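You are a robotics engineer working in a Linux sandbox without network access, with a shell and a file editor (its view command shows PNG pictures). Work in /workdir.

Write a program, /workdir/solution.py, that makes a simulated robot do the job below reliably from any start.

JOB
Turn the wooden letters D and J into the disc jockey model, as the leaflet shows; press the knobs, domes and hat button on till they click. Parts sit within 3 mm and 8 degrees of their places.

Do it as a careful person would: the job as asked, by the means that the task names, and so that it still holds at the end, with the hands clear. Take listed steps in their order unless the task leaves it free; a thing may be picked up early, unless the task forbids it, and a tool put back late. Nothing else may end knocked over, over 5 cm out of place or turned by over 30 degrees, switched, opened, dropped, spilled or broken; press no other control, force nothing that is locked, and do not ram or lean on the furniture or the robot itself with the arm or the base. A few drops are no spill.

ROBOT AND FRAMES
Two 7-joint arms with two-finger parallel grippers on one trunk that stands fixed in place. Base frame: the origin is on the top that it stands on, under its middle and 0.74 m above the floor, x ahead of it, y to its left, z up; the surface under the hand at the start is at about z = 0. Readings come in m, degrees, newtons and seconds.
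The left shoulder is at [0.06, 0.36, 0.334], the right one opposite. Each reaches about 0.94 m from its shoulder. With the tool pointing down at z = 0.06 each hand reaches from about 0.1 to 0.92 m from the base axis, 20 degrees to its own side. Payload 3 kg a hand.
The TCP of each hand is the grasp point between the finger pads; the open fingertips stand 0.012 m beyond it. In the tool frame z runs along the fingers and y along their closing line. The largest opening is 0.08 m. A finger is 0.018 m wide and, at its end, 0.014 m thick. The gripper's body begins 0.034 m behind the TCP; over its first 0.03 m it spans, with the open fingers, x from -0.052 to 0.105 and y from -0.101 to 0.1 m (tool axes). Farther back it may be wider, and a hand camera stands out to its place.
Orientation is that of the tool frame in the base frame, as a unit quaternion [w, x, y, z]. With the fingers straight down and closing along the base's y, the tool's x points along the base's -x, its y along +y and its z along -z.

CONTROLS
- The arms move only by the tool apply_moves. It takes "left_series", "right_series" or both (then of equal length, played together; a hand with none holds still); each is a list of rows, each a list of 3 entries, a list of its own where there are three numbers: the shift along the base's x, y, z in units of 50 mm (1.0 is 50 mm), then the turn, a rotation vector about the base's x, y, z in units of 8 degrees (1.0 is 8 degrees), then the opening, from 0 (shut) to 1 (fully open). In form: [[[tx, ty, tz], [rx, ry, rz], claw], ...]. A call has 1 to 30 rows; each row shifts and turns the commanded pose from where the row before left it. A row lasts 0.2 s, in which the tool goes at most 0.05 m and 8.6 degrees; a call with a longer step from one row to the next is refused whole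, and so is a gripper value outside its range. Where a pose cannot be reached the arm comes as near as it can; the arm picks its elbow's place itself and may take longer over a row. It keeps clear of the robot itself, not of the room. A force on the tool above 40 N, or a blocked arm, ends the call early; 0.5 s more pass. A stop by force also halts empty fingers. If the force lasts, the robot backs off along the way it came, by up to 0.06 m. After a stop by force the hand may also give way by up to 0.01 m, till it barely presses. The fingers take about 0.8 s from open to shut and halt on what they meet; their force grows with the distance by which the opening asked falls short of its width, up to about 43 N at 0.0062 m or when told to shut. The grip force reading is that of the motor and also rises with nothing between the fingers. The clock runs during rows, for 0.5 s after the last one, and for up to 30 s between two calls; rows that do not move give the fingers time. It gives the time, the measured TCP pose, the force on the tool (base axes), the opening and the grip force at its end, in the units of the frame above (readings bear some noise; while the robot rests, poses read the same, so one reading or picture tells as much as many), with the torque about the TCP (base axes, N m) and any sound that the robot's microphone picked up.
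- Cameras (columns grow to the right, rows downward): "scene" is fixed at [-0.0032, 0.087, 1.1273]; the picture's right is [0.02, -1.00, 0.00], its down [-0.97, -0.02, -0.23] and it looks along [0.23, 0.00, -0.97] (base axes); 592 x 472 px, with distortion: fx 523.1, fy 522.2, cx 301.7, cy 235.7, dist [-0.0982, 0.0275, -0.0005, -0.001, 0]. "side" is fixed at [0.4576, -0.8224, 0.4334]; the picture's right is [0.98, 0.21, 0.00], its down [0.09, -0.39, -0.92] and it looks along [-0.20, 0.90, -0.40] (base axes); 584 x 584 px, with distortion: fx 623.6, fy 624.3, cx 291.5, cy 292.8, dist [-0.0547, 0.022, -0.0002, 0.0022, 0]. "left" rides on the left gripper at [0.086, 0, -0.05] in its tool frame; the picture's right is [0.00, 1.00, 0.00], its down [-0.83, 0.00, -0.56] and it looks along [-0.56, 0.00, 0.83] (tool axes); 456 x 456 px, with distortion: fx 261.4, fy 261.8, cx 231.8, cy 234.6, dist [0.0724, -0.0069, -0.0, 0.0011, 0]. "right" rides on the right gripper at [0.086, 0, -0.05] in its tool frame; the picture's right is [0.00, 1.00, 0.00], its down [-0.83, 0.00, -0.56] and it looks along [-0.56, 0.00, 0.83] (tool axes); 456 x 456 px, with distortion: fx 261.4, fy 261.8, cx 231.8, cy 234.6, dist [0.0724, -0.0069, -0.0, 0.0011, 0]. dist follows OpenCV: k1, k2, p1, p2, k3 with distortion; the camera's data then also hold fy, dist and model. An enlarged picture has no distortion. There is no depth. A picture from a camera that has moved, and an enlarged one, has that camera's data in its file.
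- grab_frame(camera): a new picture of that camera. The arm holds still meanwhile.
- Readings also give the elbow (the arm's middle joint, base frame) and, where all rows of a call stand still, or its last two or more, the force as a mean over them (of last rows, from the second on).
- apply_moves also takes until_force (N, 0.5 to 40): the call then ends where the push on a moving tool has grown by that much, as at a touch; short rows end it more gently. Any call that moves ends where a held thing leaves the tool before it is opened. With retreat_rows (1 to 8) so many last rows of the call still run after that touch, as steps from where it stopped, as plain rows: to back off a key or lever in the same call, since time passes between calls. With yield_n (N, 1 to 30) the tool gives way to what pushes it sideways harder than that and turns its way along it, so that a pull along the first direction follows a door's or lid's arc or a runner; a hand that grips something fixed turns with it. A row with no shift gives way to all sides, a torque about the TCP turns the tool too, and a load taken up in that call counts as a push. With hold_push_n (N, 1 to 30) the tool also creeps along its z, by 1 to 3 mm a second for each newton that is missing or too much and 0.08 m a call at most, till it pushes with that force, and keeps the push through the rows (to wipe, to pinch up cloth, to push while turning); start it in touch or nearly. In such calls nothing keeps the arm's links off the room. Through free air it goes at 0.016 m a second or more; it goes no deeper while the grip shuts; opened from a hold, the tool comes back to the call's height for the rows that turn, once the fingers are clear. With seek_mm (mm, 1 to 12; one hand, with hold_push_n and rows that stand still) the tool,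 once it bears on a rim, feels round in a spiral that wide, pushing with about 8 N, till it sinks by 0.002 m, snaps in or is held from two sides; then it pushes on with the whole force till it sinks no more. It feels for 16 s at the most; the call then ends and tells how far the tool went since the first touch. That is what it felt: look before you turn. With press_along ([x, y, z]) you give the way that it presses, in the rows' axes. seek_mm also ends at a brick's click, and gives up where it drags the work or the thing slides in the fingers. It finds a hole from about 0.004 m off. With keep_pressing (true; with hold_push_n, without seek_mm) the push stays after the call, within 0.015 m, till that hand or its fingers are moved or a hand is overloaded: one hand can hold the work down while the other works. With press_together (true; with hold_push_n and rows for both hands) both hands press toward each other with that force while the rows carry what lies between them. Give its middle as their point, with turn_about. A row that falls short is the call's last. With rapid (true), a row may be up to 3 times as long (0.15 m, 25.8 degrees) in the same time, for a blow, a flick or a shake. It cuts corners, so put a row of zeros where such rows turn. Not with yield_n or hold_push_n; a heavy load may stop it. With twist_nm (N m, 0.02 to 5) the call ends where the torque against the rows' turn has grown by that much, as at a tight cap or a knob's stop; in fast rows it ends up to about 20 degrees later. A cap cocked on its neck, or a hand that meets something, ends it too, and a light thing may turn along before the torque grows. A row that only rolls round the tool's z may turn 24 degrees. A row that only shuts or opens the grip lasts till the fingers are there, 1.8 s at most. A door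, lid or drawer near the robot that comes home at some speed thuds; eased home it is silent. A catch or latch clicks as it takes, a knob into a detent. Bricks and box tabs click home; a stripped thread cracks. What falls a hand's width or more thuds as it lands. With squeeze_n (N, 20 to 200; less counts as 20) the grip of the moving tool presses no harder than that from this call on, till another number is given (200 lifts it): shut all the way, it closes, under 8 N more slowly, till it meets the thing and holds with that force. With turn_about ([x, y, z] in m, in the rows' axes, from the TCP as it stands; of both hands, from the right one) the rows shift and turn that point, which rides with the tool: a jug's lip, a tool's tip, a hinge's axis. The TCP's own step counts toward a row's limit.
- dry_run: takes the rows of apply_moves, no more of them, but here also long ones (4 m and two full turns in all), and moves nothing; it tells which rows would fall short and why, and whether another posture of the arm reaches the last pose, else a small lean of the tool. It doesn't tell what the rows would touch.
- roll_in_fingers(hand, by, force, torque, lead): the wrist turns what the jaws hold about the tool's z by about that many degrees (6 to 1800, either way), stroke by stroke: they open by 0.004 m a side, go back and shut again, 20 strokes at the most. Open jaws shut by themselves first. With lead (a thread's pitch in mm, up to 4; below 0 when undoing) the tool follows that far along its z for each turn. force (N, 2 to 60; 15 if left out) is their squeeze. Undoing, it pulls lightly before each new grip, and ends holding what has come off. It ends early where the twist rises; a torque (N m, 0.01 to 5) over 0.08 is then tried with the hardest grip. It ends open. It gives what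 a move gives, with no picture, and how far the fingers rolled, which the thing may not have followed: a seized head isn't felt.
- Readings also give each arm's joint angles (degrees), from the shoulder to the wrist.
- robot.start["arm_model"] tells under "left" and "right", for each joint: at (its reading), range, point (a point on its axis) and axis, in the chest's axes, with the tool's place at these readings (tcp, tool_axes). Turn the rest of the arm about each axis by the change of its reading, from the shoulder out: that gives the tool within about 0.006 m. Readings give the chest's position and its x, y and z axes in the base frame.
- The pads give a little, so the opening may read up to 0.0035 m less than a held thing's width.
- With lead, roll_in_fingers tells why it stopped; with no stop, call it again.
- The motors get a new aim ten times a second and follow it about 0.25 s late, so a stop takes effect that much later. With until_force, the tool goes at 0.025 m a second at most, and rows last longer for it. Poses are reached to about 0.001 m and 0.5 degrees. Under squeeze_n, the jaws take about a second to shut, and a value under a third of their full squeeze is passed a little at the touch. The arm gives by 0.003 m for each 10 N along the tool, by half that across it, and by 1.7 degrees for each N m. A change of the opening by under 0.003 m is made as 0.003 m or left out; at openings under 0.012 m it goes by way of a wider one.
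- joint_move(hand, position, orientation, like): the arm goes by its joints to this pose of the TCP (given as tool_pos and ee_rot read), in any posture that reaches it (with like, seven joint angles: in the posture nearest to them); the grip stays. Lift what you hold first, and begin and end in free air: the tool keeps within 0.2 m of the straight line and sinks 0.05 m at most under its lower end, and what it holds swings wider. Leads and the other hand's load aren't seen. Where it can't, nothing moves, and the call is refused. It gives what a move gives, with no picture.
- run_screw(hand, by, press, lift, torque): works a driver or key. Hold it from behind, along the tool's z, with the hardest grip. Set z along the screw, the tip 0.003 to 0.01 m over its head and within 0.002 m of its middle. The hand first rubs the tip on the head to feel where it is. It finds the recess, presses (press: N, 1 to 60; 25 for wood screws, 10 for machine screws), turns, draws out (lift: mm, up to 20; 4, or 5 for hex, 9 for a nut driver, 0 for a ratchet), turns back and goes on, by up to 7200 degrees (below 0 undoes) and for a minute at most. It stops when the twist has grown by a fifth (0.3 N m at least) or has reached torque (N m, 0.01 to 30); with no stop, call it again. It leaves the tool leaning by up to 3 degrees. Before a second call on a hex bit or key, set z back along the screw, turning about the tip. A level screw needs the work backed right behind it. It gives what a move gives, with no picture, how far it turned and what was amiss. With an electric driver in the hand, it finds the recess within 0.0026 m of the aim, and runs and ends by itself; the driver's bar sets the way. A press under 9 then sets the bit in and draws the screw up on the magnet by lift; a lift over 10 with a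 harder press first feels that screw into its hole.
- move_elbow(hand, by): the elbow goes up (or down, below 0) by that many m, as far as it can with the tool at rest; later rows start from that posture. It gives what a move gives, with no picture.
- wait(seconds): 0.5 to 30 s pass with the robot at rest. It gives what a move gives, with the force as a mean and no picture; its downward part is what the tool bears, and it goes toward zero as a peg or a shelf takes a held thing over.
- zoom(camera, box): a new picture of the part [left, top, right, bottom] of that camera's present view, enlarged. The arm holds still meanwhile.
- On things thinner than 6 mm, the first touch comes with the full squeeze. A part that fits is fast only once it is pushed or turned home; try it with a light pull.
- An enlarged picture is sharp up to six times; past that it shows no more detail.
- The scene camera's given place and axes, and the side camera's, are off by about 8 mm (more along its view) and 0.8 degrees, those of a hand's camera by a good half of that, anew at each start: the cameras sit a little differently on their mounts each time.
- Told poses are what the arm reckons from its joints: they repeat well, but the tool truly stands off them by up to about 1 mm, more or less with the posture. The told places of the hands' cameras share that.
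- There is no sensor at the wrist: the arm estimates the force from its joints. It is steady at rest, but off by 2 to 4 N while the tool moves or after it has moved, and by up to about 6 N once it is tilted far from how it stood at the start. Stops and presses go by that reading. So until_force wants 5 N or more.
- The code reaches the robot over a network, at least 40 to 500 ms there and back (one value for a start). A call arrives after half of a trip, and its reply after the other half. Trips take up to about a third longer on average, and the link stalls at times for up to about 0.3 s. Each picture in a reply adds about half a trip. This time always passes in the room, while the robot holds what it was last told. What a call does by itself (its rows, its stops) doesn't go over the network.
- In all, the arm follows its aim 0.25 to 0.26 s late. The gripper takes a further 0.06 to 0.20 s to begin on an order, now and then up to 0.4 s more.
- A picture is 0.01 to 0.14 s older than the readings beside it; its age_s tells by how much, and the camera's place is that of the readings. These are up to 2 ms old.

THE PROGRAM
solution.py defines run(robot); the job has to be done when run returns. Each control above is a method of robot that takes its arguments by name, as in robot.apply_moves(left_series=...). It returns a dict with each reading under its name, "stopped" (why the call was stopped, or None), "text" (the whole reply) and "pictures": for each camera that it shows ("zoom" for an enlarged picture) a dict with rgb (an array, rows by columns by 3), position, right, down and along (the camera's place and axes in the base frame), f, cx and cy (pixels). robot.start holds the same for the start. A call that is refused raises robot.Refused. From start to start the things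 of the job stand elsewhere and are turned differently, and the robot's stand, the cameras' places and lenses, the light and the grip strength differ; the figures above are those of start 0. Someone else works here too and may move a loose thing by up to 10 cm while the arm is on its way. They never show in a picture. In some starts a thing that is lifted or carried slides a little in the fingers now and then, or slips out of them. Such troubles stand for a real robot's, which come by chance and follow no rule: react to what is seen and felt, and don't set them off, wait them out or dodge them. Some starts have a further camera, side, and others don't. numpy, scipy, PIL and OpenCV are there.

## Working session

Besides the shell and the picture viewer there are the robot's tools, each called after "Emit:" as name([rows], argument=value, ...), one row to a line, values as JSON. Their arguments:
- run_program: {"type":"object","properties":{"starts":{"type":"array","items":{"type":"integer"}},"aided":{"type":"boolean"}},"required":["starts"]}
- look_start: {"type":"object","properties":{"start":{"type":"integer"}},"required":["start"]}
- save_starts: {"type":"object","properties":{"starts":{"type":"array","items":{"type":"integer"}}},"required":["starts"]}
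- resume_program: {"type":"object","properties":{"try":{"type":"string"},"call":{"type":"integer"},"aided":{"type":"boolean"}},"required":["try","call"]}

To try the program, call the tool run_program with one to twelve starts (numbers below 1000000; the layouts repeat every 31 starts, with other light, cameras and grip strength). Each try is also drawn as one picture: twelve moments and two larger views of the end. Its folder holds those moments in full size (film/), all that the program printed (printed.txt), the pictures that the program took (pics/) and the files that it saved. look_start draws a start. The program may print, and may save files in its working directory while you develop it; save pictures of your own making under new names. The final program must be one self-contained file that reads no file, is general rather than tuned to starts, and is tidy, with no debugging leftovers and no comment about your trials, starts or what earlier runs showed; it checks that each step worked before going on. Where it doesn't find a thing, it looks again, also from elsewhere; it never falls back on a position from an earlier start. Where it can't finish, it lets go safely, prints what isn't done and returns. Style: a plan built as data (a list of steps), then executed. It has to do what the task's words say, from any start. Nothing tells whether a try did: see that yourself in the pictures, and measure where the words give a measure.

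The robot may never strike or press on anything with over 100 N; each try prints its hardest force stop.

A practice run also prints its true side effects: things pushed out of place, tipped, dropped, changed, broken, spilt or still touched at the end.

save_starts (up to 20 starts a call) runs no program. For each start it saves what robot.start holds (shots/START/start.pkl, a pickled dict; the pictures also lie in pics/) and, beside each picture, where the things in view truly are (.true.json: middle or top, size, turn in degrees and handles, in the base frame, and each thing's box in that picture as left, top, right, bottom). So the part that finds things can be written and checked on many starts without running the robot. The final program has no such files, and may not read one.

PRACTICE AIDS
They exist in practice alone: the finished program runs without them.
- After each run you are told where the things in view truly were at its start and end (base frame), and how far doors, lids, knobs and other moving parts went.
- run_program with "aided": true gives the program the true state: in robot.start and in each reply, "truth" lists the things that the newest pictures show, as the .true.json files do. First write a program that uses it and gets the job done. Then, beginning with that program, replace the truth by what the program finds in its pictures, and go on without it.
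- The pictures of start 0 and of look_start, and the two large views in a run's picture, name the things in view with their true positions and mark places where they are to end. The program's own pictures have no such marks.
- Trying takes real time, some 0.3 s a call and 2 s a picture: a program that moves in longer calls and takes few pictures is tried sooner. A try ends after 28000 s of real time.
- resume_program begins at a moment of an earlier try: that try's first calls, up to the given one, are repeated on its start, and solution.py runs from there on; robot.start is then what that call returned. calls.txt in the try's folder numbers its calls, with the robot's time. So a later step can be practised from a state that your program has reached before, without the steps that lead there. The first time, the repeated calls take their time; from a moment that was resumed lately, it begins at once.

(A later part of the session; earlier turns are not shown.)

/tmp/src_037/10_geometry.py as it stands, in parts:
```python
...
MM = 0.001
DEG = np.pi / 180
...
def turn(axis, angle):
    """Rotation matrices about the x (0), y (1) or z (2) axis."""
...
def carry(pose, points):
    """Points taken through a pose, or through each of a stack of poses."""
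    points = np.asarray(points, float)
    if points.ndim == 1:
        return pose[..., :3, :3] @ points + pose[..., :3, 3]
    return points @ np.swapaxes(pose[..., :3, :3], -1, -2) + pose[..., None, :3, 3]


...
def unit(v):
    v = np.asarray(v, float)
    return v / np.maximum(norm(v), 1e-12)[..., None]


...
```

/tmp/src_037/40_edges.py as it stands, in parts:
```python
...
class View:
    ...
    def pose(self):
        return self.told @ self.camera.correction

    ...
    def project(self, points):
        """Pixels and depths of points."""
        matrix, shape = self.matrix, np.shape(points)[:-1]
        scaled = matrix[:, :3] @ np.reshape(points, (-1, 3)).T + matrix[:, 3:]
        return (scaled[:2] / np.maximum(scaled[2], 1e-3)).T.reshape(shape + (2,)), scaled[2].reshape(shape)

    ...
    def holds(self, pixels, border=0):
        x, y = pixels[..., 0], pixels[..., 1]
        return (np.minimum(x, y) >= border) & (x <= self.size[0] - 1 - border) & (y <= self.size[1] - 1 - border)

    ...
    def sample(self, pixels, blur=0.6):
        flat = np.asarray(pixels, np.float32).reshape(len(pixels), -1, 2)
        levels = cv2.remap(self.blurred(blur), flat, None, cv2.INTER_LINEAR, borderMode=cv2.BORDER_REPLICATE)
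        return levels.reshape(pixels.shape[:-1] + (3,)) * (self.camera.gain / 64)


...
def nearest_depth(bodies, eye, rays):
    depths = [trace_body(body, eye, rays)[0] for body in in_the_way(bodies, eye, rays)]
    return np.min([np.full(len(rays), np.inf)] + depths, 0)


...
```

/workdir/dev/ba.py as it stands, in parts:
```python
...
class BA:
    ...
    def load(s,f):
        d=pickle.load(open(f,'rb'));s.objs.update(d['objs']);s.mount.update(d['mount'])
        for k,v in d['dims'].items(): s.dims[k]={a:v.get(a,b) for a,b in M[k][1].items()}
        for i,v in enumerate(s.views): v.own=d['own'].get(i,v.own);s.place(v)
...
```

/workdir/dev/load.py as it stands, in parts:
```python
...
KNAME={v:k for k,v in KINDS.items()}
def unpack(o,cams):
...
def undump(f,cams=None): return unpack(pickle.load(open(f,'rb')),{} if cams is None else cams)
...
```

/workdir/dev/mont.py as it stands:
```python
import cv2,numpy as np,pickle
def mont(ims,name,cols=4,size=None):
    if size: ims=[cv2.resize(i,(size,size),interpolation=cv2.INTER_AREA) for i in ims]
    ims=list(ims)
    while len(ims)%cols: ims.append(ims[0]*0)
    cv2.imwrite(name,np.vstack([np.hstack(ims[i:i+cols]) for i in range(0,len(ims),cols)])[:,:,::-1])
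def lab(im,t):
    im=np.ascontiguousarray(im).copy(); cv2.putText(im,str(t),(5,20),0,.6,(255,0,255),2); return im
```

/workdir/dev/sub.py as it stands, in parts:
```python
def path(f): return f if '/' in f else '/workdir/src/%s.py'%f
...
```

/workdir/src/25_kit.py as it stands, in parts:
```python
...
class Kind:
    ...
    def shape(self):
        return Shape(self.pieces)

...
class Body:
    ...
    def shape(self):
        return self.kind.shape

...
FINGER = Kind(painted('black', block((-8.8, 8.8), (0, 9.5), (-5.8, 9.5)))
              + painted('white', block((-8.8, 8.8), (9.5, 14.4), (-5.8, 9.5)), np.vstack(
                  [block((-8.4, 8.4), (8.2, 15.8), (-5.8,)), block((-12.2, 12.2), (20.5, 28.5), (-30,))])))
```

```bash
cd /workdir; cat src/15_colours.py; sed -n 60,168p src/20_shapes.py; cat dev/hooks.py; cat tmp/v2.py; ls runs/037_start50 | head -30; ls runs/037_start50/pics | wc -l
```

```text
# ----------------------------------------------------------------------------
# Colours
# ----------------------------------------------------------------------------

ANY_HUE = (-200, 560)
COLOURS = {  # ranges of hue, saturation and brightness
    'red': ((352, 368), (0.45, 1), (25, 999)), 'orange': ((12, 24), (0.5, 1), (45, 999)),
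    'yellow': ((42, 58), (0.48, 1), (45, 999)), 'green': ((85, 140), (0.22, 1), (15, 999)),
    'teal': ((158, 195), (0.22, 1), (15, 999)), 'blue': ((212, 240), (0.36, 1), (20, 999)),
    'purple': ((258, 292), (0.3, 1), (20, 999)), 'pink': ((318, 346), (0.2, 0.75), (45, 999)),
    'white': (ANY_HUE, (0, 0.14), (55, 999)), 'black': (ANY_HUE, (0, 0.24), (0, 76)),
    'wood': ((27, 39), (0.38, 0.9), (30, 999)), 'grey': (ANY_HUE, (0, 0.25), (45, 200)),
    'hole': (ANY_HUE, (0, 1), (0, 999))}
COLOUR_INDEX = {name: i for i, name in enumerate(COLOURS)}
WHITE, BLACK, WOOD, GREY, HOLE, BACKDROP, UNSEEN = range(COLOUR_INDEX['white'], len(COLOURS) + 2)
COLOUR_MIDDLES = np.mean(list(COLOURS.values()), -1).astype(np.float32)
COLOUR_SPANS = np.ptp(list(COLOURS.values()), axis=-1).astype(np.float32) / 2


def shades(rgb):
    """Hue, saturation and brightness; the saturation is damped in the dark, where it is mostly noise."""
    hsv = cv2.cvtColor(np.asarray(rgb, np.float32).reshape(1, -1, 3), cv2.COLOR_RGB2HSV).reshape(np.shape(rgb))
    hsv[..., 1] *= hsv[..., 2] / (hsv[..., 2] + 14 + np.maximum(40 - hsv[..., 2], 0))
    return hsv


def likeness(hsv, colour, slack=1.0):
    """From 0 to 1, how well shades pass for a colour."""
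    off, span = np.abs(hsv - COLOUR_MIDDLES[colour]), COLOUR_SPANS[colour]
    off[..., 0] = np.minimum(off[..., 0], np.abs(360 - off[..., 0]))
    out = np.maximum(off - span, 0)
    square = (out[..., 0] / (0.3 * span[..., 0])) ** 2 + (out[..., 1] / 0.045) ** 2 + (out[..., 2] / 10) ** 2
    return np.exp(-0.5 * square / slack ** 2)


def paint_labels(rgb, window):
    """The paint that each pixel shows; all that is none counts as wood.

    White and black are judged against the surroundings within a window of so many pixels.
    """
    hsv = shades(rgb)
    levels = np.clip(hsv * [0, 255, 1], 1, 255).astype(np.uint8)
    around = cv2.medianBlur(levels, min(int(window), 254) | 1).astype(np.float32)
    relative = hsv * np.clip(np.float32([1, 0.3 * 255, 140]) / around, np.float32([1, 0.65, 0.7]), np.float32([1, 2, 1.6]))
    likes = [likeness(hsv, colour) for colour in range(WHITE)] + [likeness(relative - np.float32([0, 0, 45]), WHITE)]
    relative[..., 1] = hsv[..., 1] * np.clip(relative[..., 2] / 70, 0.62, 1)
    likes += [likeness(relative, BLACK), np.full(hsv.shape[:-1], 0.6, np.float32)]
    return np.argmax(likes, 0).astype(np.uint8)


    ring = lathe([(radius, 0)], 20) @ rot_onto(UP, ways[0]).T + path[0]
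    pieces = []
    for i, way in enumerate(ways):
        normal = unit(way + ways[min(i + 1, len(ways) - 1)])
        end = ring + ((path[i + 1] - ring) @ normal / (way @ normal))[:, None] * way
        pieces.append(np.vstack([ring, end]))
        ring = end
    return pieces


def ball(centre, radius):
    return lathe(arc((0, 0), radius, np.linspace(-78, 78, 8)), 16) + centre


class Shape:
    """Convex pieces, each of one colour, with what it takes to trace rays, list edges and test for contact."""

    def __init__(self, pieces):
        planes, edges, corners, triangles = [], [], [], []
        for index, (_, points) in enumerate(pieces):
            hull = ConvexHull(points * MM)
            normals = hull.equations[:, :3]
            face = np.argmax(normals @ normals.T > 1 - 1e-9, 1)
            planes.append(hull.equations[np.unique(face)])
            offset = sum(map(len, corners))
            for i, (simplex, neighbours) in enumerate(zip(hull.simplices, hull.neighbors)):
                edges += [(*(np.delete(simplex, k) + offset), index, *normals[i], *normals[j])
                          for k, j in enumerate(neighbours) if i < j and face[i] != face[j]]
            corners.append(points * MM)
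            triangles.append(np.c_[hull.simplices + offset, np.full(len(normals), index), normals])
        self.colours = np.array([COLOUR_INDEX[colour] for colour, _ in pieces])
        self.planes = np.vstack(planes).astype(np.float32)
        self.starts = np.cumsum([0] + [len(p) for p in planes[:-1]])
        self.plane_piece = np.repeat(np.arange(len(planes)), [len(p) for p in planes])
        self.piece_sizes = np.array([norm(np.ptp(points, axis=0)) for points in corners])
        self.corners = np.vstack(corners)
        self.triangles = np.vstack(triangles)
        self.low, self.high = self.corners.min(0), self.corners.max(0)
        self.centre = (self.low + self.high) / 2
        self.radius = norm(self.corners - self.centre).max()
        self.edge_ends, self.edge_normals, self.sharp = self.outer_edges(np.array(edges))

    def outer_edges(self, edges):
        """The edges on the outside, with the normals on their two sides and whether they show as a line."""
        ends, piece, normals = edges[:, :2].astype(int), edges[:, 2].astype(int), edges[:, 3:].reshape(-1, 2, 3)
        middles = self.corners[ends].mean(1)
        cosine = np.sum(normals[:, 0] * normals[:, 1], 1)[:, None, None]
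        probes = middles[:, None] + 0.15 * MM * unit(cosine * normals - normals[:, ::-1]) + 0.01 * MM * normals
        heights = probes @ self.planes[:, :3].T + self.planes[:, 3]
        depths = np.maximum.reduceat(heights, self.starts, -1)
        buried, cover = depths.min(-1) < 0, depths.argmin(-1)
        goes_on = (self.plane_piece == cover[..., None]) & (normals @ self.planes[:, :3].T > -0.99)
        normals = np.where(buried[..., None], self.planes[np.where(goes_on, heights, -1).argmax(-1), :3], normals)
        colours = self.colours[np.where(buried, cover, piece[:, None])]
        cosine = np.sum(normals[:, 0] * normals[:, 1], 1)
        sharp = (cosine < np.cos(CREASE)) | (colours[:, 0] != colours[:, 1])
        outside = np.nonzero(~buried.all(1) & (sharp | (cosine < 0.9999)))[0]
        twins = cKDTree(middles[outside]).query_pairs(0.1 * MM, output_type='ndarray')
        outside = np.delete(outside, twins[:, 1])
        return ends[outside], normals[outside], sharp[outside]

    @cached_property
    def cloud(self):
        return self.surface(np.clip(self.radius / 14, 2 * MM, 12 * MM))[0]

    @cached_property
    def skin(self):
        return self.surface(np.clip(self.radius / 12, 1.2 * MM, 12 * MM))

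    def depth(self, points):
        """How far points lie outside the shape (less than the true distance off its corners; below 0 inside)."""
        heights = np.asarray(points, np.float32) @ self.planes[:, :3].T + self.planes[:, 3]
        return np.maximum.reduceat(heights, self.starts, -1).min(-1)

    def trace(self, origin, rays):
        """Where rays from one origin first meet the shape: the multiple of the ray (infinite on a miss) and the plane."""
        heights = self.planes[:, :3] @ np.float32(origin) + self.planes[:, 3]
        closing = (self.planes[:, :3] / -np.where(heights == 0, 1e-9, heights)[:, None]) @ rays.T.astype(np.float32)
        front = (heights >= 0)[:, None]
        entry = np.where(front, closing, np.inf)
        enter = np.minimum.reduceat(entry, self.starts)
        leave = np.maximum.reduceat(np.where(front, 0, closing), self.starts)
        enter[enter <= leave] = 0
        piece = enter.argmax(0)
        with np.errstate(divide='ignore'):
            return 1 / enter.max(0), np.where(self.plane_piece[:, None] == piece, entry, np.inf).argmin(0)

    def surface(self, step):
        """Points on the outside, a step apart or closer on small pieces, with their normals and colours."""
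        rng = np.random.default_rng(0)
        a, b, c = self.corners[self.triangles[:, :3].astype(int)].transpose(1, 0, 2)
        area = norm(np.cross(b - a, c - a)) / 2
        rim = norm(b - a) + norm(c - a) + norm(c - b)
        steps = np.minimum(step, np.maximum(2 * MM, self.piece_sizes / 8))[self.triangles[:, 3].astype(int)]
        owner = np.repeat(np.arange(len(a)), (area * 6 / steps ** 2 + rim * 2 / steps).astype(int) + 3)
        weights = rng.dirichlet((1, 1, 1), len(owner))
        weights[::2] *= 1 - np.eye(3)[rng.integers(3, size=len(weights[::2]))]
        first = np.searchsorted(owner, np.arange(len(a)))
        for k in range(3):
            weights[first + k] = np.eye(3)[k]
        weights /= weights.sum(1, keepdims=True)
        order = np.argsort((weights > 0).sum(1), kind='stable')
        points = np.einsum('nk,knj->nj', weights, np.array([a, b, c])[:, owner])[order]
        normals, piece = self.triangles[owner[order], 4:], self.triangles[owner[order], 3].astype(int)
        outside = np.concatenate([self.depth(p) for p in np.array_split(points + 2e-5 * normals, 8)]) > 1e-5
        points, normals, piece, steps = points[outside], normals[outside], piece[outside], steps[owner[order]][outside, None]
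        keep = np.unique(np.round((points - self.centre) / steps) * steps, axis=0, return_index=True)[1]
        return points[keep], normals[keep], self.colours[piece[keep]]



# ---- development hooks
import pickle,time,os,types,traceback
np.set_printoptions(suppress=True,linewidth=200,precision=3)
KINDS={k:v for k,v in globals().items() if isinstance(v,Kind)}
KNAME={v:k for k,v in KINDS.items()}
def pack(o):
    if isinstance(o,View): return dict(_='view',raw=o.raw,focal=o.focal,middle=o.middle,told=o.told,riders=pack(o.riders),balls=o.balls,cam=id(o.camera),corr=o.camera.correction,cov=o.camera.covariance,gain=o.camera.gain)
    if isinstance(o,Body): return dict(_='body',kind=KNAME[o.kind],pose=o.pose,step=o.step and o.step.name)
    if isinstance(o,Kind): return dict(_='kind',kind=KNAME[o])
    if isinstance(o,(list,tuple)): return [pack(x) for x in o]
    if isinstance(o,dict): return {k:pack(x) for k,x in o.items()}
    return o
def unbody(o):
    if isinstance(o,list): return [unbody(x) for x in o]
    return o and Body(KINDS[o['kind']],o['pose'],next((s for s in PLAN if s.name==o.get('step')),None))
def dump(name,**kw): pickle.dump(pack(kw),open(name+'.pkl','wb'))
T0=time.time();CALLS=[0];CELL=[]
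LOG=[None]
def say(*a):
    if LOG[0] is None: LOG[0]=open('log.txt','a') if '/runs/' in os.getcwd() else __import__('sys').stdout
    print('[%4.0f|%4.0f|%4.0f|%d]'%(CELL[0].reply['time'],time.time()-T0,time.process_time(),CALLS[0]),*a,flush=True,file=LOG[0])
def desc(b):
    R=b.pose[:3,:3];return '%s(%.0f,%.0f,%.1f)y%.0f%s'%(KNAME[b.kind][:7],*(b.centre/MM),np.arctan2(R[1,0],R[0,0])/DEG,'' if R[2,2]>.999 else '^%.0f'%(np.arccos(R[2,2])/DEG))
def diff(a,b,axes=np.eye(3)):
    return '%s mm %s deg'%(((b[:3,3]-a[:3,3])@axes/MM).round(2),(vector_of(b[:3,:3]@a[:3,:3].T)@axes/DEG).round(1))
_init=Cell.__init__
def init(self,robot): _init(self,robot);CELL[:]=[self]
Cell.__init__=init
_call=Cell.call
def call(self,name,**kw):
    def note(ok):
        if name=='joint_move': pickle.dump(dict(kw,ok=ok,before=before,after={h.side:h.q for h in self.hands},opening={h.side:h.opening for h in self.hands},t=self.reply['time']),open('moves.pkl','ab'))
    before={h.side:h.q for h in self.hands}
    try: r=_call(self,name,**kw)
    except self.robot.Refused as e: say('   refused',name,str(e)[:90]);note(False);raise
    note(True)
    CALLS[0]+=1;return r
Cell.call=call
def checkpoint(c,name):
    if not os.path.exists('start.pkl'): pickle.dump(c.start0 if hasattr(c,'start0') else c.robot.start,open('start.pkl','wb'))
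    dump('cp_'+name,calls=CALLS[0],clicked=[s.name for s in c.pressed],reply={k:v for k,v in c.reply.items() if k!='pictures'},corner=c.corner,doubt=c.doubt,cloth=c.cloth,furniture=c.furniture,model=c.model,loose=c.loose,
         hands=[dict(cam=vars(h.camera),offsets=np.array(h.offsets),asked=h.asked_opening,parked=h.parked,drift=h.drift,load=h.load,width=h.load_width) for h in c.hands])
def restore(robot,path):
    d=pickle.load(open(path,'rb'));st=pickle.load(open(os.path.dirname(path)+'/start.pkl','rb'))
    c=Cell(types.SimpleNamespace(start=st));c.start0=st;CALLS[0]=d['calls']
    if robot: c.robot=robot
    c.reply=d['reply'];c.corner,c.doubt,c.cloth=d['corner'],d['doubt'],d['cloth'];c.furniture,c.model,c.loose=(unbody(d[k]) for k in ('furniture','model','loose'))
    c.pressed={s for s in PLAN if s.name in d["clicked"]}
    for h,s in zip(c.hands,d['hands']):
        h.calibrated=True
        vars(h.camera).update(s['cam']);h.offsets=list(s['offsets']);h.asked_opening,h.parked,h.drift,h.load,h.load_width=s['asked'],s['parked'],s['drift'],unbody(s['load']),s['width']
    return c
KIT=[s.kind for s in PLAN]
KEPT=[0]
def keep(view,bodies,others):
    if '/runs/' not in os.getcwd(): return
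    im=np.clip(view.rgb,0,255).astype('u1').copy()
    for b in bodies:
        e=visible_edges(view,b,[o for o in list(bodies)+list(others) if o is not b],300)
        for p in view.project(carry(b.pose,e.points(b.shape)))[0]: cv2.circle(im,tuple(np.round(p*8).astype(int)),7,(255,0,0) if b.kind is HEADPHONES else (0,255,255),-1,cv2.LINE_AA,3)
    os.makedirs('ov',exist_ok=True);KEPT[0]+=1
    cv2.imwrite('ov/%04d_%d.jpg'%(CALLS[0],KEPT[0]),im[...,::-1],[1,85])
    pickle.dump(pack(dict(view=view,bodies=list(bodies),others=list(others))),open('ov/%04d_%d.pkl'%(CALLS[0],KEPT[0]),'wb'))
def sounds(c): return [l for l in c.reply['text'].split('\n') if not l.startswith(('left','right','chest','time','stopped'))]
def resumed(robot):
    return RESUME and restore(robot,'/workdir/runs/%s/cp_%s.pkl'%RESUME)
RESUME=None
"""v2.py RUN first_call last_call [cols] [size]: the pictures taken between two calls"""
import sys,glob,os;sys.path.insert(0,'/workdir/dev')
from mont import *
d,a,b=sys.argv[1],int(sys.argv[2]),int(sys.argv[3]);cols=int(sys.argv[4]) if len(sys.argv)>4 else 6;size=int(sys.argv[5]) if len(sys.argv)>5 else 280
calls=[l.split() for l in open(f'/workdir/runs/{d}/calls.txt') if l[0].isdigit()]
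z=[c for c in calls if c[3]=='zoom']
fs=sorted(glob.glob(f'/workdir/runs/{d}/pics/*_zoom.png'),key=lambda f:int(os.path.basename(f).split('_')[0]))
print(len(z),len(fs))
ims=[lab(cv2.resize(cv2.imread(f)[...,::-1],(size,size),interpolation=cv2.INTER_AREA),'%s %s'%(c[0],c[1])) for c,f in zip(z,fs) if a<=int(c[0])<=b]
mont(ims,'/workdir/tmp/a.png',min(cols,len(ims)))
calls.txt
cp_s0.pkl
cp_s1.pkl
cp_s10.pkl
cp_s11.pkl
cp_s12.pkl
cp_s13.pkl
cp_s14.pkl
cp_s15.pkl
cp_s16.pkl
cp_s17.pkl
cp_s18.pkl
cp_s19.pkl
cp_s2.pkl
cp_s3.pkl
cp_s4.pkl
cp_s5.pkl
cp_s6.pkl
cp_s7.pkl
cp_s8.pkl
cp_s9.pkl
cp_stock.pkl
film
film.png
log.txt
moves.pkl
ov
pics
printed.txt
solution.py
740
```

```bash
cd /workdir; cat src/57_hull.py; sed -n 1,75p src/40_edges.py; cat dev/load.py | head -70
```

```text
# ----------------------------------------------------------------------------
# Finding painted things
# ----------------------------------------------------------------------------

class Sight:
    """A view read for paints, with what is known already screened out."""
    STRIDE = 4

    def __init__(self, view, bodies, corner):
        self.view = view
        columns, rows = (np.arange(0, size, self.STRIDE) + 1.5 for size in view.size)
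        rays = view.rays(np.stack(np.meshgrid(columns, rows), -1).reshape(-1, 2))
        cover, colour = np.full(len(rays), np.inf), np.full(len(rays), UNSEEN)
        for body in in_the_way(bodies + view.riders, view.eye, rays):
            depth, _, colours = trace_body(body, view.eye, rays)
            colour = np.where(depth < cover, colours if body.kind.pinches or body.kind.colour == WOOD else BACKDROP, colour)
            cover = np.minimum(cover, depth)
        centres, radii = np.float32(view.balls[:, :3] - view.eye), np.float32(view.balls[:, 3:])
        along = centres @ np.float32(unit(rays)).T
        hit = along > np.sqrt(np.maximum(dot(centres, centres)[:, None] - (radii + 0.012) ** 2, 0))
        arm = np.where(hit, along - radii / 2, np.inf).min(0, initial=np.inf) / norm(rays)
        colour[arm < cover], cover = BACKDROP, np.minimum(cover, arm)
        ground = corner - view.eye + rays * view.eye[2] / np.minimum(rays[:, 2:], -1e-3)
        colour[np.isinf(cover) & np.any((ground[:, :2] < 0.005) | (ground[:, :2] > TABLE - 0.005), 1)] = BACKDROP
        self.cover = ndimage.minimum_filter(np.float32(cover).reshape(len(rows), -1), 3)
        colour = ndimage.minimum_filter(np.uint8(colour).reshape(len(rows), -1), 3)
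        colour = colour.repeat(self.STRIDE, 0).repeat(self.STRIDE, 1)[:view.size[1], :view.size[0]]
        self.labels = view.labels.copy()
        self.labels[(view.labels == colour) & (colour != WOOD)] = UNSEEN
        self.labels[(colour == BACKDROP) & np.isin(view.labels, (WHITE, BLACK))] = BACKDROP

    def labels_at(self, points):
        pixels, depth = self.view.project(points)
        inside = self.view.holds(pixels) & (depth > 0.03)
        x, y = np.round(pixels[inside]).astype(int).T
        labels = np.full(len(points), UNSEEN)
        labels[inside] = np.where(depth[inside] < self.cover[y // self.STRIDE, x // self.STRIDE], self.labels[y, x], UNSEEN)
        return labels


@dataclass(eq=False)
class Blob:
    """A lump of space that shows one paint from every side."""
    colour: int
    points: np.ndarray
    volume: float

    @property
    def centre(self):
        return self.points.mean(0)

    def may_be(self, kind):
        if self.colour == COLOUR_INDEX.get(kind.label):
            return 0.03 < self.volume / kind.volume < 1
        return kind.colour == self.colour and 0.2 < self.volume / kind.volume < 15


def solid_paints(sights, points):
    """For each point of a box-shaped grid, the paint that the views agree on; wood where they don't."""
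    votes = np.zeros((UNSEEN + 1, len(points)), np.uint8)
    ends = box_corners(points[None, [0, -1]])
    for sight in sights:
        pixels, depth = sight.view.project(ends)
        if depth.min() < 0.03 or np.all((pixels.max(0) > 0) & (pixels.min(0) < sight.view.size)):
            alive = np.nonzero(votes[WOOD] < 3)[0]
            votes[sight.labels_at(points[alive]), alive] += 1
    paint, count = votes[:WOOD].argmax(0), votes[:WOOD].max(0)
    against = votes[WOOD] + votes[BACKDROP] * (paint < WHITE)
    return np.uint8(np.where((count >= 2) & (against <= count // 3) & (2 * count >= votes[:WOOD].sum(0)), paint, WOOD))


def find_blobs(sights, low, high, step):
    origin = np.asarray(low) + step / 2
    paints = np.full(np.ceil((high - origin) / step).astype(int), WOOD, np.uint8)
    for i, j in itertools.product(range(0, paints.shape[0], 40), range(0, paints.shape[1], 40)):
        tile = paints[i:i + 40, j:j + 40]
        tile.flat = solid_paints(sights, origin + step * (np.argwhere(tile == WOOD) + (i, j, 0)))
    blobs = []
    for colour in np.unique(paints[paints != WOOD]):
        lumps = ndimage.label(paints == colour, np.ones((3, 3, 3)))[0]
        for index, box in enumerate(ndimage.find_objects(lumps), 1):
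            cells = np.argwhere(lumps[box] == index) + [side.start for side in box]
            blobs.append(Blob(int(colour), origin + step * cells, len(cells) * step ** 3))
    return sorted(blobs, key=lambda blob: -blob.volume)

# ----------------------------------------------------------------------------
# Pictures, and fitting shapes to their edges
# ----------------------------------------------------------------------------

class Camera:
    """What has been learnt of a camera: how it truly sits on its mount, how sure that is, and its colour cast."""

    def __init__(self):
        self.correction = np.eye(4)
        self.covariance = np.diag([6 * MM] * 3 + [0.6 * DEG] * 3) ** 2
        self.gain = np.ones(3, np.float32)


class View:
    """A picture without distortion, with the pose of its camera and the robot's bodies that may show in it."""

    def __init__(self, picture, camera, riders=(), balls=np.zeros((0, 4))):
        self.raw, self.camera, self.riders, self.balls = picture['rgb'], camera, list(riders), balls
        self.size = np.array(self.raw.shape[1::-1])
        self.focal = np.array([picture['f'], picture.get('fy', picture['f'])])
        self.middle = np.array([picture['cx'], picture['cy']])
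        u, _, vt = np.linalg.svd(np.transpose([picture['right'], picture['down'], picture['along']]))
        self.told = frame(u @ vt, picture['position'])

    @property
    def pose(self):
        return self.told @ self.camera.correction

    @property
    def tool(self):
        return self.told @ inverse(CAMERA_MOUNT)

    @property
    def rgb(self):
        return self.raw * self.camera.gain

    @property
    def eye(self):
        return self.pose[:3, 3]

    @cached_property
    def labels(self):
        return paint_labels(cv2.GaussianBlur(self.rgb, (0, 0), 0.8), 0.14 * self.focal[0] / self.eye[2])

    @property
    def matrix(self):
        """The 3 x 4 matrix that takes points to pixels times their depth."""
        pose = self.pose
        optics = np.array([[self.focal[0], 0, self.middle[0]], [0, self.focal[1], self.middle[1]], [0, 0, 1]])
        return optics @ pose[:3, :3].T @ np.c_[np.eye(3), -pose[:3, 3]]

    def project(self, points):
        """Pixels and depths of points."""
        matrix, shape = self.matrix, np.shape(points)[:-1]
        scaled = matrix[:, :3] @ np.reshape(points, (-1, 3)).T + matrix[:, 3:]
        return (scaled[:2] / np.maximum(scaled[2], 1e-3)).T.reshape(shape + (2,)), scaled[2].reshape(shape)

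    def rays(self, pixels):
        """Rays through pixels, scaled to a depth of one."""
        back = np.linalg.inv(self.matrix[:, :3])
        return pixels @ back[:, :2].T + back[:, 2]

    def holds(self, pixels, border=0):
        x, y = pixels[..., 0], pixels[..., 1]
        return (np.minimum(x, y) >= border) & (x <= self.size[0] - 1 - border) & (y <= self.size[1] - 1 - border)

    @lru_cache(maxsize=32)
    def blurred(self, blur):
        return cv2.GaussianBlur(self.raw.astype(np.uint16) * 64, (0, 0), blur)

    def sample(self, pixels, blur=0.6):
        flat = np.asarray(pixels, np.float32).reshape(len(pixels), -1, 2)
        levels = cv2.remap(self.blurred(blur), flat, None, cv2.INTER_LINEAR, borderMode=cv2.BORDER_REPLICATE)
        return levels.reshape(pixels.shape[:-1] + (3,)) * (self.camera.gain / 64)
import glob,os,pickle,sys
_d=os.path.dirname(os.path.abspath(__file__))
for _f in sorted(glob.glob(_d+'/../src/[1-9]*.py')): exec(compile(open(_f).read(),_f,'exec'))
from mont import *
def start(s): return pickle.load(open(f'{_d}/../shots/{s}/start.pkl','rb'))
def proj(pic,P):
    C=np.array([pic['right'],pic['down'],pic['along']]); X=(np.asarray(P,float)-pic['position'])@C.T
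    u=X[...,:2]/X[...,2:]
    if 'dist' in pic:
        k=pic['dist'];r=(u**2).sum(-1,keepdims=True);u=u*(1+k[0]*r+k[1]*r*r)
    return u*[pic['f'],pic.get('fy',pic['f'])]+[pic['cx'],pic['cy']],X[...,2]
def ray(pic,uv):
    u0=(np.asarray(uv,float)-[pic['cx'],pic['cy']])/[pic['f'],pic.get('fy',pic['f'])];u=u0
    if 'dist' in pic:
        k=pic['dist']
        for i in range(10): r=(u**2).sum(-1,keepdims=True);u=u0/(1+k[0]*r+k[1]*r*r)
    return u[...,:1]*pic['right']+u[...,1:]*pic['down']+pic['along']
def tri(obs):
    A=np.zeros((3,3));b=np.zeros(3)
    for pic,uv in obs:
        d=unit(ray(pic,uv));M=np.eye(3)-np.outer(d,d);A+=M;b+=M@pic['position']
    P=np.linalg.solve(A,b);return P.round(4),[float(norm(proj(pic,P)[0]-uv).round(1)) for pic,uv in obs]
def onz(pic,uv,z=0):
    d=ray(pic,uv);return (pic['position']+d*((z-pic['position'][2])/d[...,2:])).round(4)
def ortho(pic,z=0,res=.002,x=(.85,-.2),y=(1.0,-.9)):
    X,Y=np.meshgrid(np.arange(x[0],x[1],-res),np.arange(y[0],y[1],-res),indexing='ij')
    u,d=proj(pic,np.stack([X,Y,X*0+z],-1));u[d<0]=-9
    return cv2.remap(pic['rgb'],u[...,0].astype('f4'),u[...,1].astype('f4'),cv2.INTER_LINEAR)
def undist(p):
    K=np.array([[p['f'],0,p['cx']],[0,p.get('fy',p['f']),p['cy']],[0,0,1]]);q=dict(p);q['rgb']=cv2.undistort(p['rgb'],K,np.array(p['dist']));q.pop('dist');return q
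np.set_printoptions(suppress=True,linewidth=200,precision=3)
def truth(s):
    import json
    T={}
    for cam in ('scene','side','left','right'):
        try:
            for t in json.load(open(f'{_d}/../shots/{s}/pics/000_{cam}.true.json'))['things']:
                if not any(np.allclose(u['centre'],t['centre']) for u in T.get(t['name'],[])): T.setdefault(t['name'],[]).append(t)
        except FileNotFoundError: pass
    return T
KINDS={k:v for k,v in globals().items() if isinstance(v,Kind)}
KNAME={v:k for k,v in KINDS.items()}
def unpack(o,cams):
    if isinstance(o,dict):
        t=o.get('_')
        if t=='view':
            if o['cam'] not in cams: c=cams[o['cam']]=Camera();c.correction,c.covariance,c.gain=o['corr'],o['cov'],o['gain']
            v=View.__new__(View);v.raw=o['raw'];v.focal=o['focal'];v.middle=o['middle'];v.told=o['told'];v.riders=unpack(o['riders'],cams);v.balls=o['balls'];v.camera=cams[o['cam']];v.size=np.array(v.raw.shape[1::-1]);return v
        if t=='body': return Body(KINDS[o['kind']],o['pose'])
        if t=='kind': return KINDS[o['kind']]
        return {k:unpack(x,cams) for k,x in o.items()}
    if isinstance(o,list): return [unpack(x,cams) for x in o]
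    return o
def undump(f,cams=None): return unpack(pickle.load(open(f,'rb')),{} if cams is None else cams)
def overlay(v,bodies,others=(),scale=1,col=(0,255,255),n=300):
    im=cv2.resize(np.clip(v.rgb,0,255).astype('u1'),None,fx=scale,fy=scale,interpolation=cv2.INTER_CUBIC)
    for b in bodies:
        e=visible_edges(v,b,[o for o in list(bodies)+list(others) if o is not b],n)
        for p in v.project(carry(b.pose,e.points(b.shape)))[0]: cv2.circle(im,tuple(np.round(((p+.5)*scale-.5)*8).astype(int)),7*scale,(255,0,0) if b.kind is HEADPHONES else col,-1,cv2.LINE_AA,3)
    return im
def survey(s,run='009'):
    d=undump(f'{_d}/../runs/{run}_start{s}/survey.pkl');V=d['views']
    if run=='009':
      for cam in (V[0].camera,V[-1].camera):
        W=[]
        for v in V:
            if v.camera is cam:
                for f in v.riders[:2]:
                    p,z=v.project(carry(f.pose,np.array([[11,20,-22],[10,17,-16]])*MM));ok=v.holds(p)
                    if ok.any(): W.append(v.sample(p[ok][:,None],2)[:,0])
```

```bash
cd /workdir; cat > tmp/h1.py <<'E'
import sys;sys.path.insert(0,'/workdir/dev')
from load import *
import collections
R=collections.defaultdict(list)
for d in sorted(glob.glob('/workdir/runs/037_*'))+['/workdir/runs/033_start70','/workdir/runs/036_start33','/workdir/runs/036_start34']:
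    for f in sorted(glob.glob(d+'/ov/*.pkl')):
        raw=pickle.load(open(f,'rb'))
        if len(raw['bodies'])!=1 or raw['bodies'][0]['kind'] not in('KNOB','BUTTON','DOME'): continue
        o=unpack(raw,{});v=o['view'];b=o['bodies'][0]
        for z,n in((0,-1),(b.shape.high[2],1)):
            ring=turn(2,np.arange(12)*30*DEG)@X
            P=carry(b.pose,np.vstack([1.3*MM*ring,5*MM*ring])+z*Z)
            rays=P-v.eye
            c=-unit(rays[0])@b.pose[:3,2]*n
            if c<0.45 or not v.holds(v.project(P)[0]).all(): continue
            if (nearest_depth([r for r in v.riders if r.kind is FINGER]+o['others'],v.eye,rays)<0.98).any(): continue
            val=v.sample(v.project(P)[0][:,None])[:,0].max(-1)
            R[KNAME[b.kind],n].append((np.median(val[:12])/np.median(val[12:]),c,f[14:]))
for k,v in R.items():
    v.sort();r=np.array([x[0] for x in v]);print(k,len(v),np.percentile(r,[0,2,10,50,90,98,100]).round(2))
    print('   ',[(round(float(a),2),round(float(c),2),f) for a,c,f in (v[:5] if k[1]>0 else v[-5:])])
E
timeout 550 python tmp/h1.py
```

```text
('KNOB', 1) 321 [0.32 0.46 0.95 1.02 1.11 1.21 1.52]
    [(0.32, 0.76, '033_start70/ov/0377_69.pkl'), (0.33, 0.89, '033_start70/ov/0408_81.pkl'), (0.35, 0.97, '036_start34/ov/0318_83.pkl'), (0.36, 0.78, '037_start58/ov/0368_91.pkl'), (0.4, 0.97, '036_start34/ov/0320_85.pkl')]
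('BUTTON', 1) 127 [0.53 0.74 0.94 1.   1.16 1.28 1.6 ]
    [(0.53, 0.88, '037_start50/ov/0764_190.pkl'), (0.55, 0.76, '037_start50/ov/0766_191.pkl'), (0.73, 0.74, '037_start53/ov/0659_186.pkl'), (0.74, 0.48, '037_start50/ov/0781_198.pkl'), (0.74, 0.48, '037_start50/ov/0777_194.pkl')]
('DOME', 1) 236 [0.75 0.83 0.87 1.03 1.11 1.2  1.26]
    [(0.75, 0.47, '037_start53/ov/0768_230.pkl'), (0.78, 0.47, '037_start53/ov/0745_220.pkl'), (0.8, 0.47, '037_start53/ov/0749_224.pkl'), (0.82, 0.47, '037_start53/ov/0747_222.pkl'), (0.82, 0.61, '037_start60/ov/0750_224.pkl')]
('BUTTON', -1) 29 [0.14 0.14 0.2  0.29 0.66 0.74 0.79]
    [(0.54, 0.61, '037_start50/ov/0700_186.pkl'), (0.65, 0.62, '037_start76/ov/0649_180.pkl'), (0.71, 0.5, '037_start76/ov/0724_193.pkl'), (0.71, 0.5, '037_start76/ov/0720_192.pkl'), (0.79, 0.81, '037_start76/ov/0664_187.pkl')]
('KNOB', -1) 4 [0.18 0.18 0.2  0.4  0.61 0.63 0.64]
    [(0.18, 0.79, '037_start55/ov/0372_86.pkl'), (0.25, 0.83, '037_start55/ov/0369_85.pkl'), (0.54, 0.6, '037_start55/ov/0363_83.pkl'), (0.64, 0.79, '037_start55/ov/0365_84.pkl')]
```

```bash
cd /workdir; cat > tmp/h2.py <<'E'
import sys;sys.path.insert(0,'/workdir/dev')
from load import *
ims=[]
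for f in sys.argv[1:]:
    o=undump('/workdir/runs/'+f);v=o['view'];b=o['bodies'][0]
    p,z=v.project(b.centre);r=int(v.focal[0]*0.025/z)
    im=np.clip(v.rgb,0,255).astype('u1');im=cv2.getRectSubPix(im,(2*r,2*r),tuple(map(float,p)))
    ims.append(lab(cv2.resize(im,(240,240)),f[:-4].replace('/ov/',' ').replace('start','')))
mont(ims,'/workdir/tmp/a.png',6)
E
python tmp/h2.py 033_start70/ov/0377_69.pkl 033_start70/ov/0408_81.pkl 036_start34/ov/0318_83.pkl 037_start58/ov/0368_91.pkl 037_start50/ov/0764_190.pkl 037_start53/ov/0659_186.pkl 037_start76/ov/0649_180.pkl 037_start76/ov/0664_187.pkl 037_start55/ov/0372_86.pkl 037_start55/ov/0363_83.pkl 037_start53/ov/0768_230.pkl 037_start50/ov/0700_186.pkl
```

```text
(no output)
```

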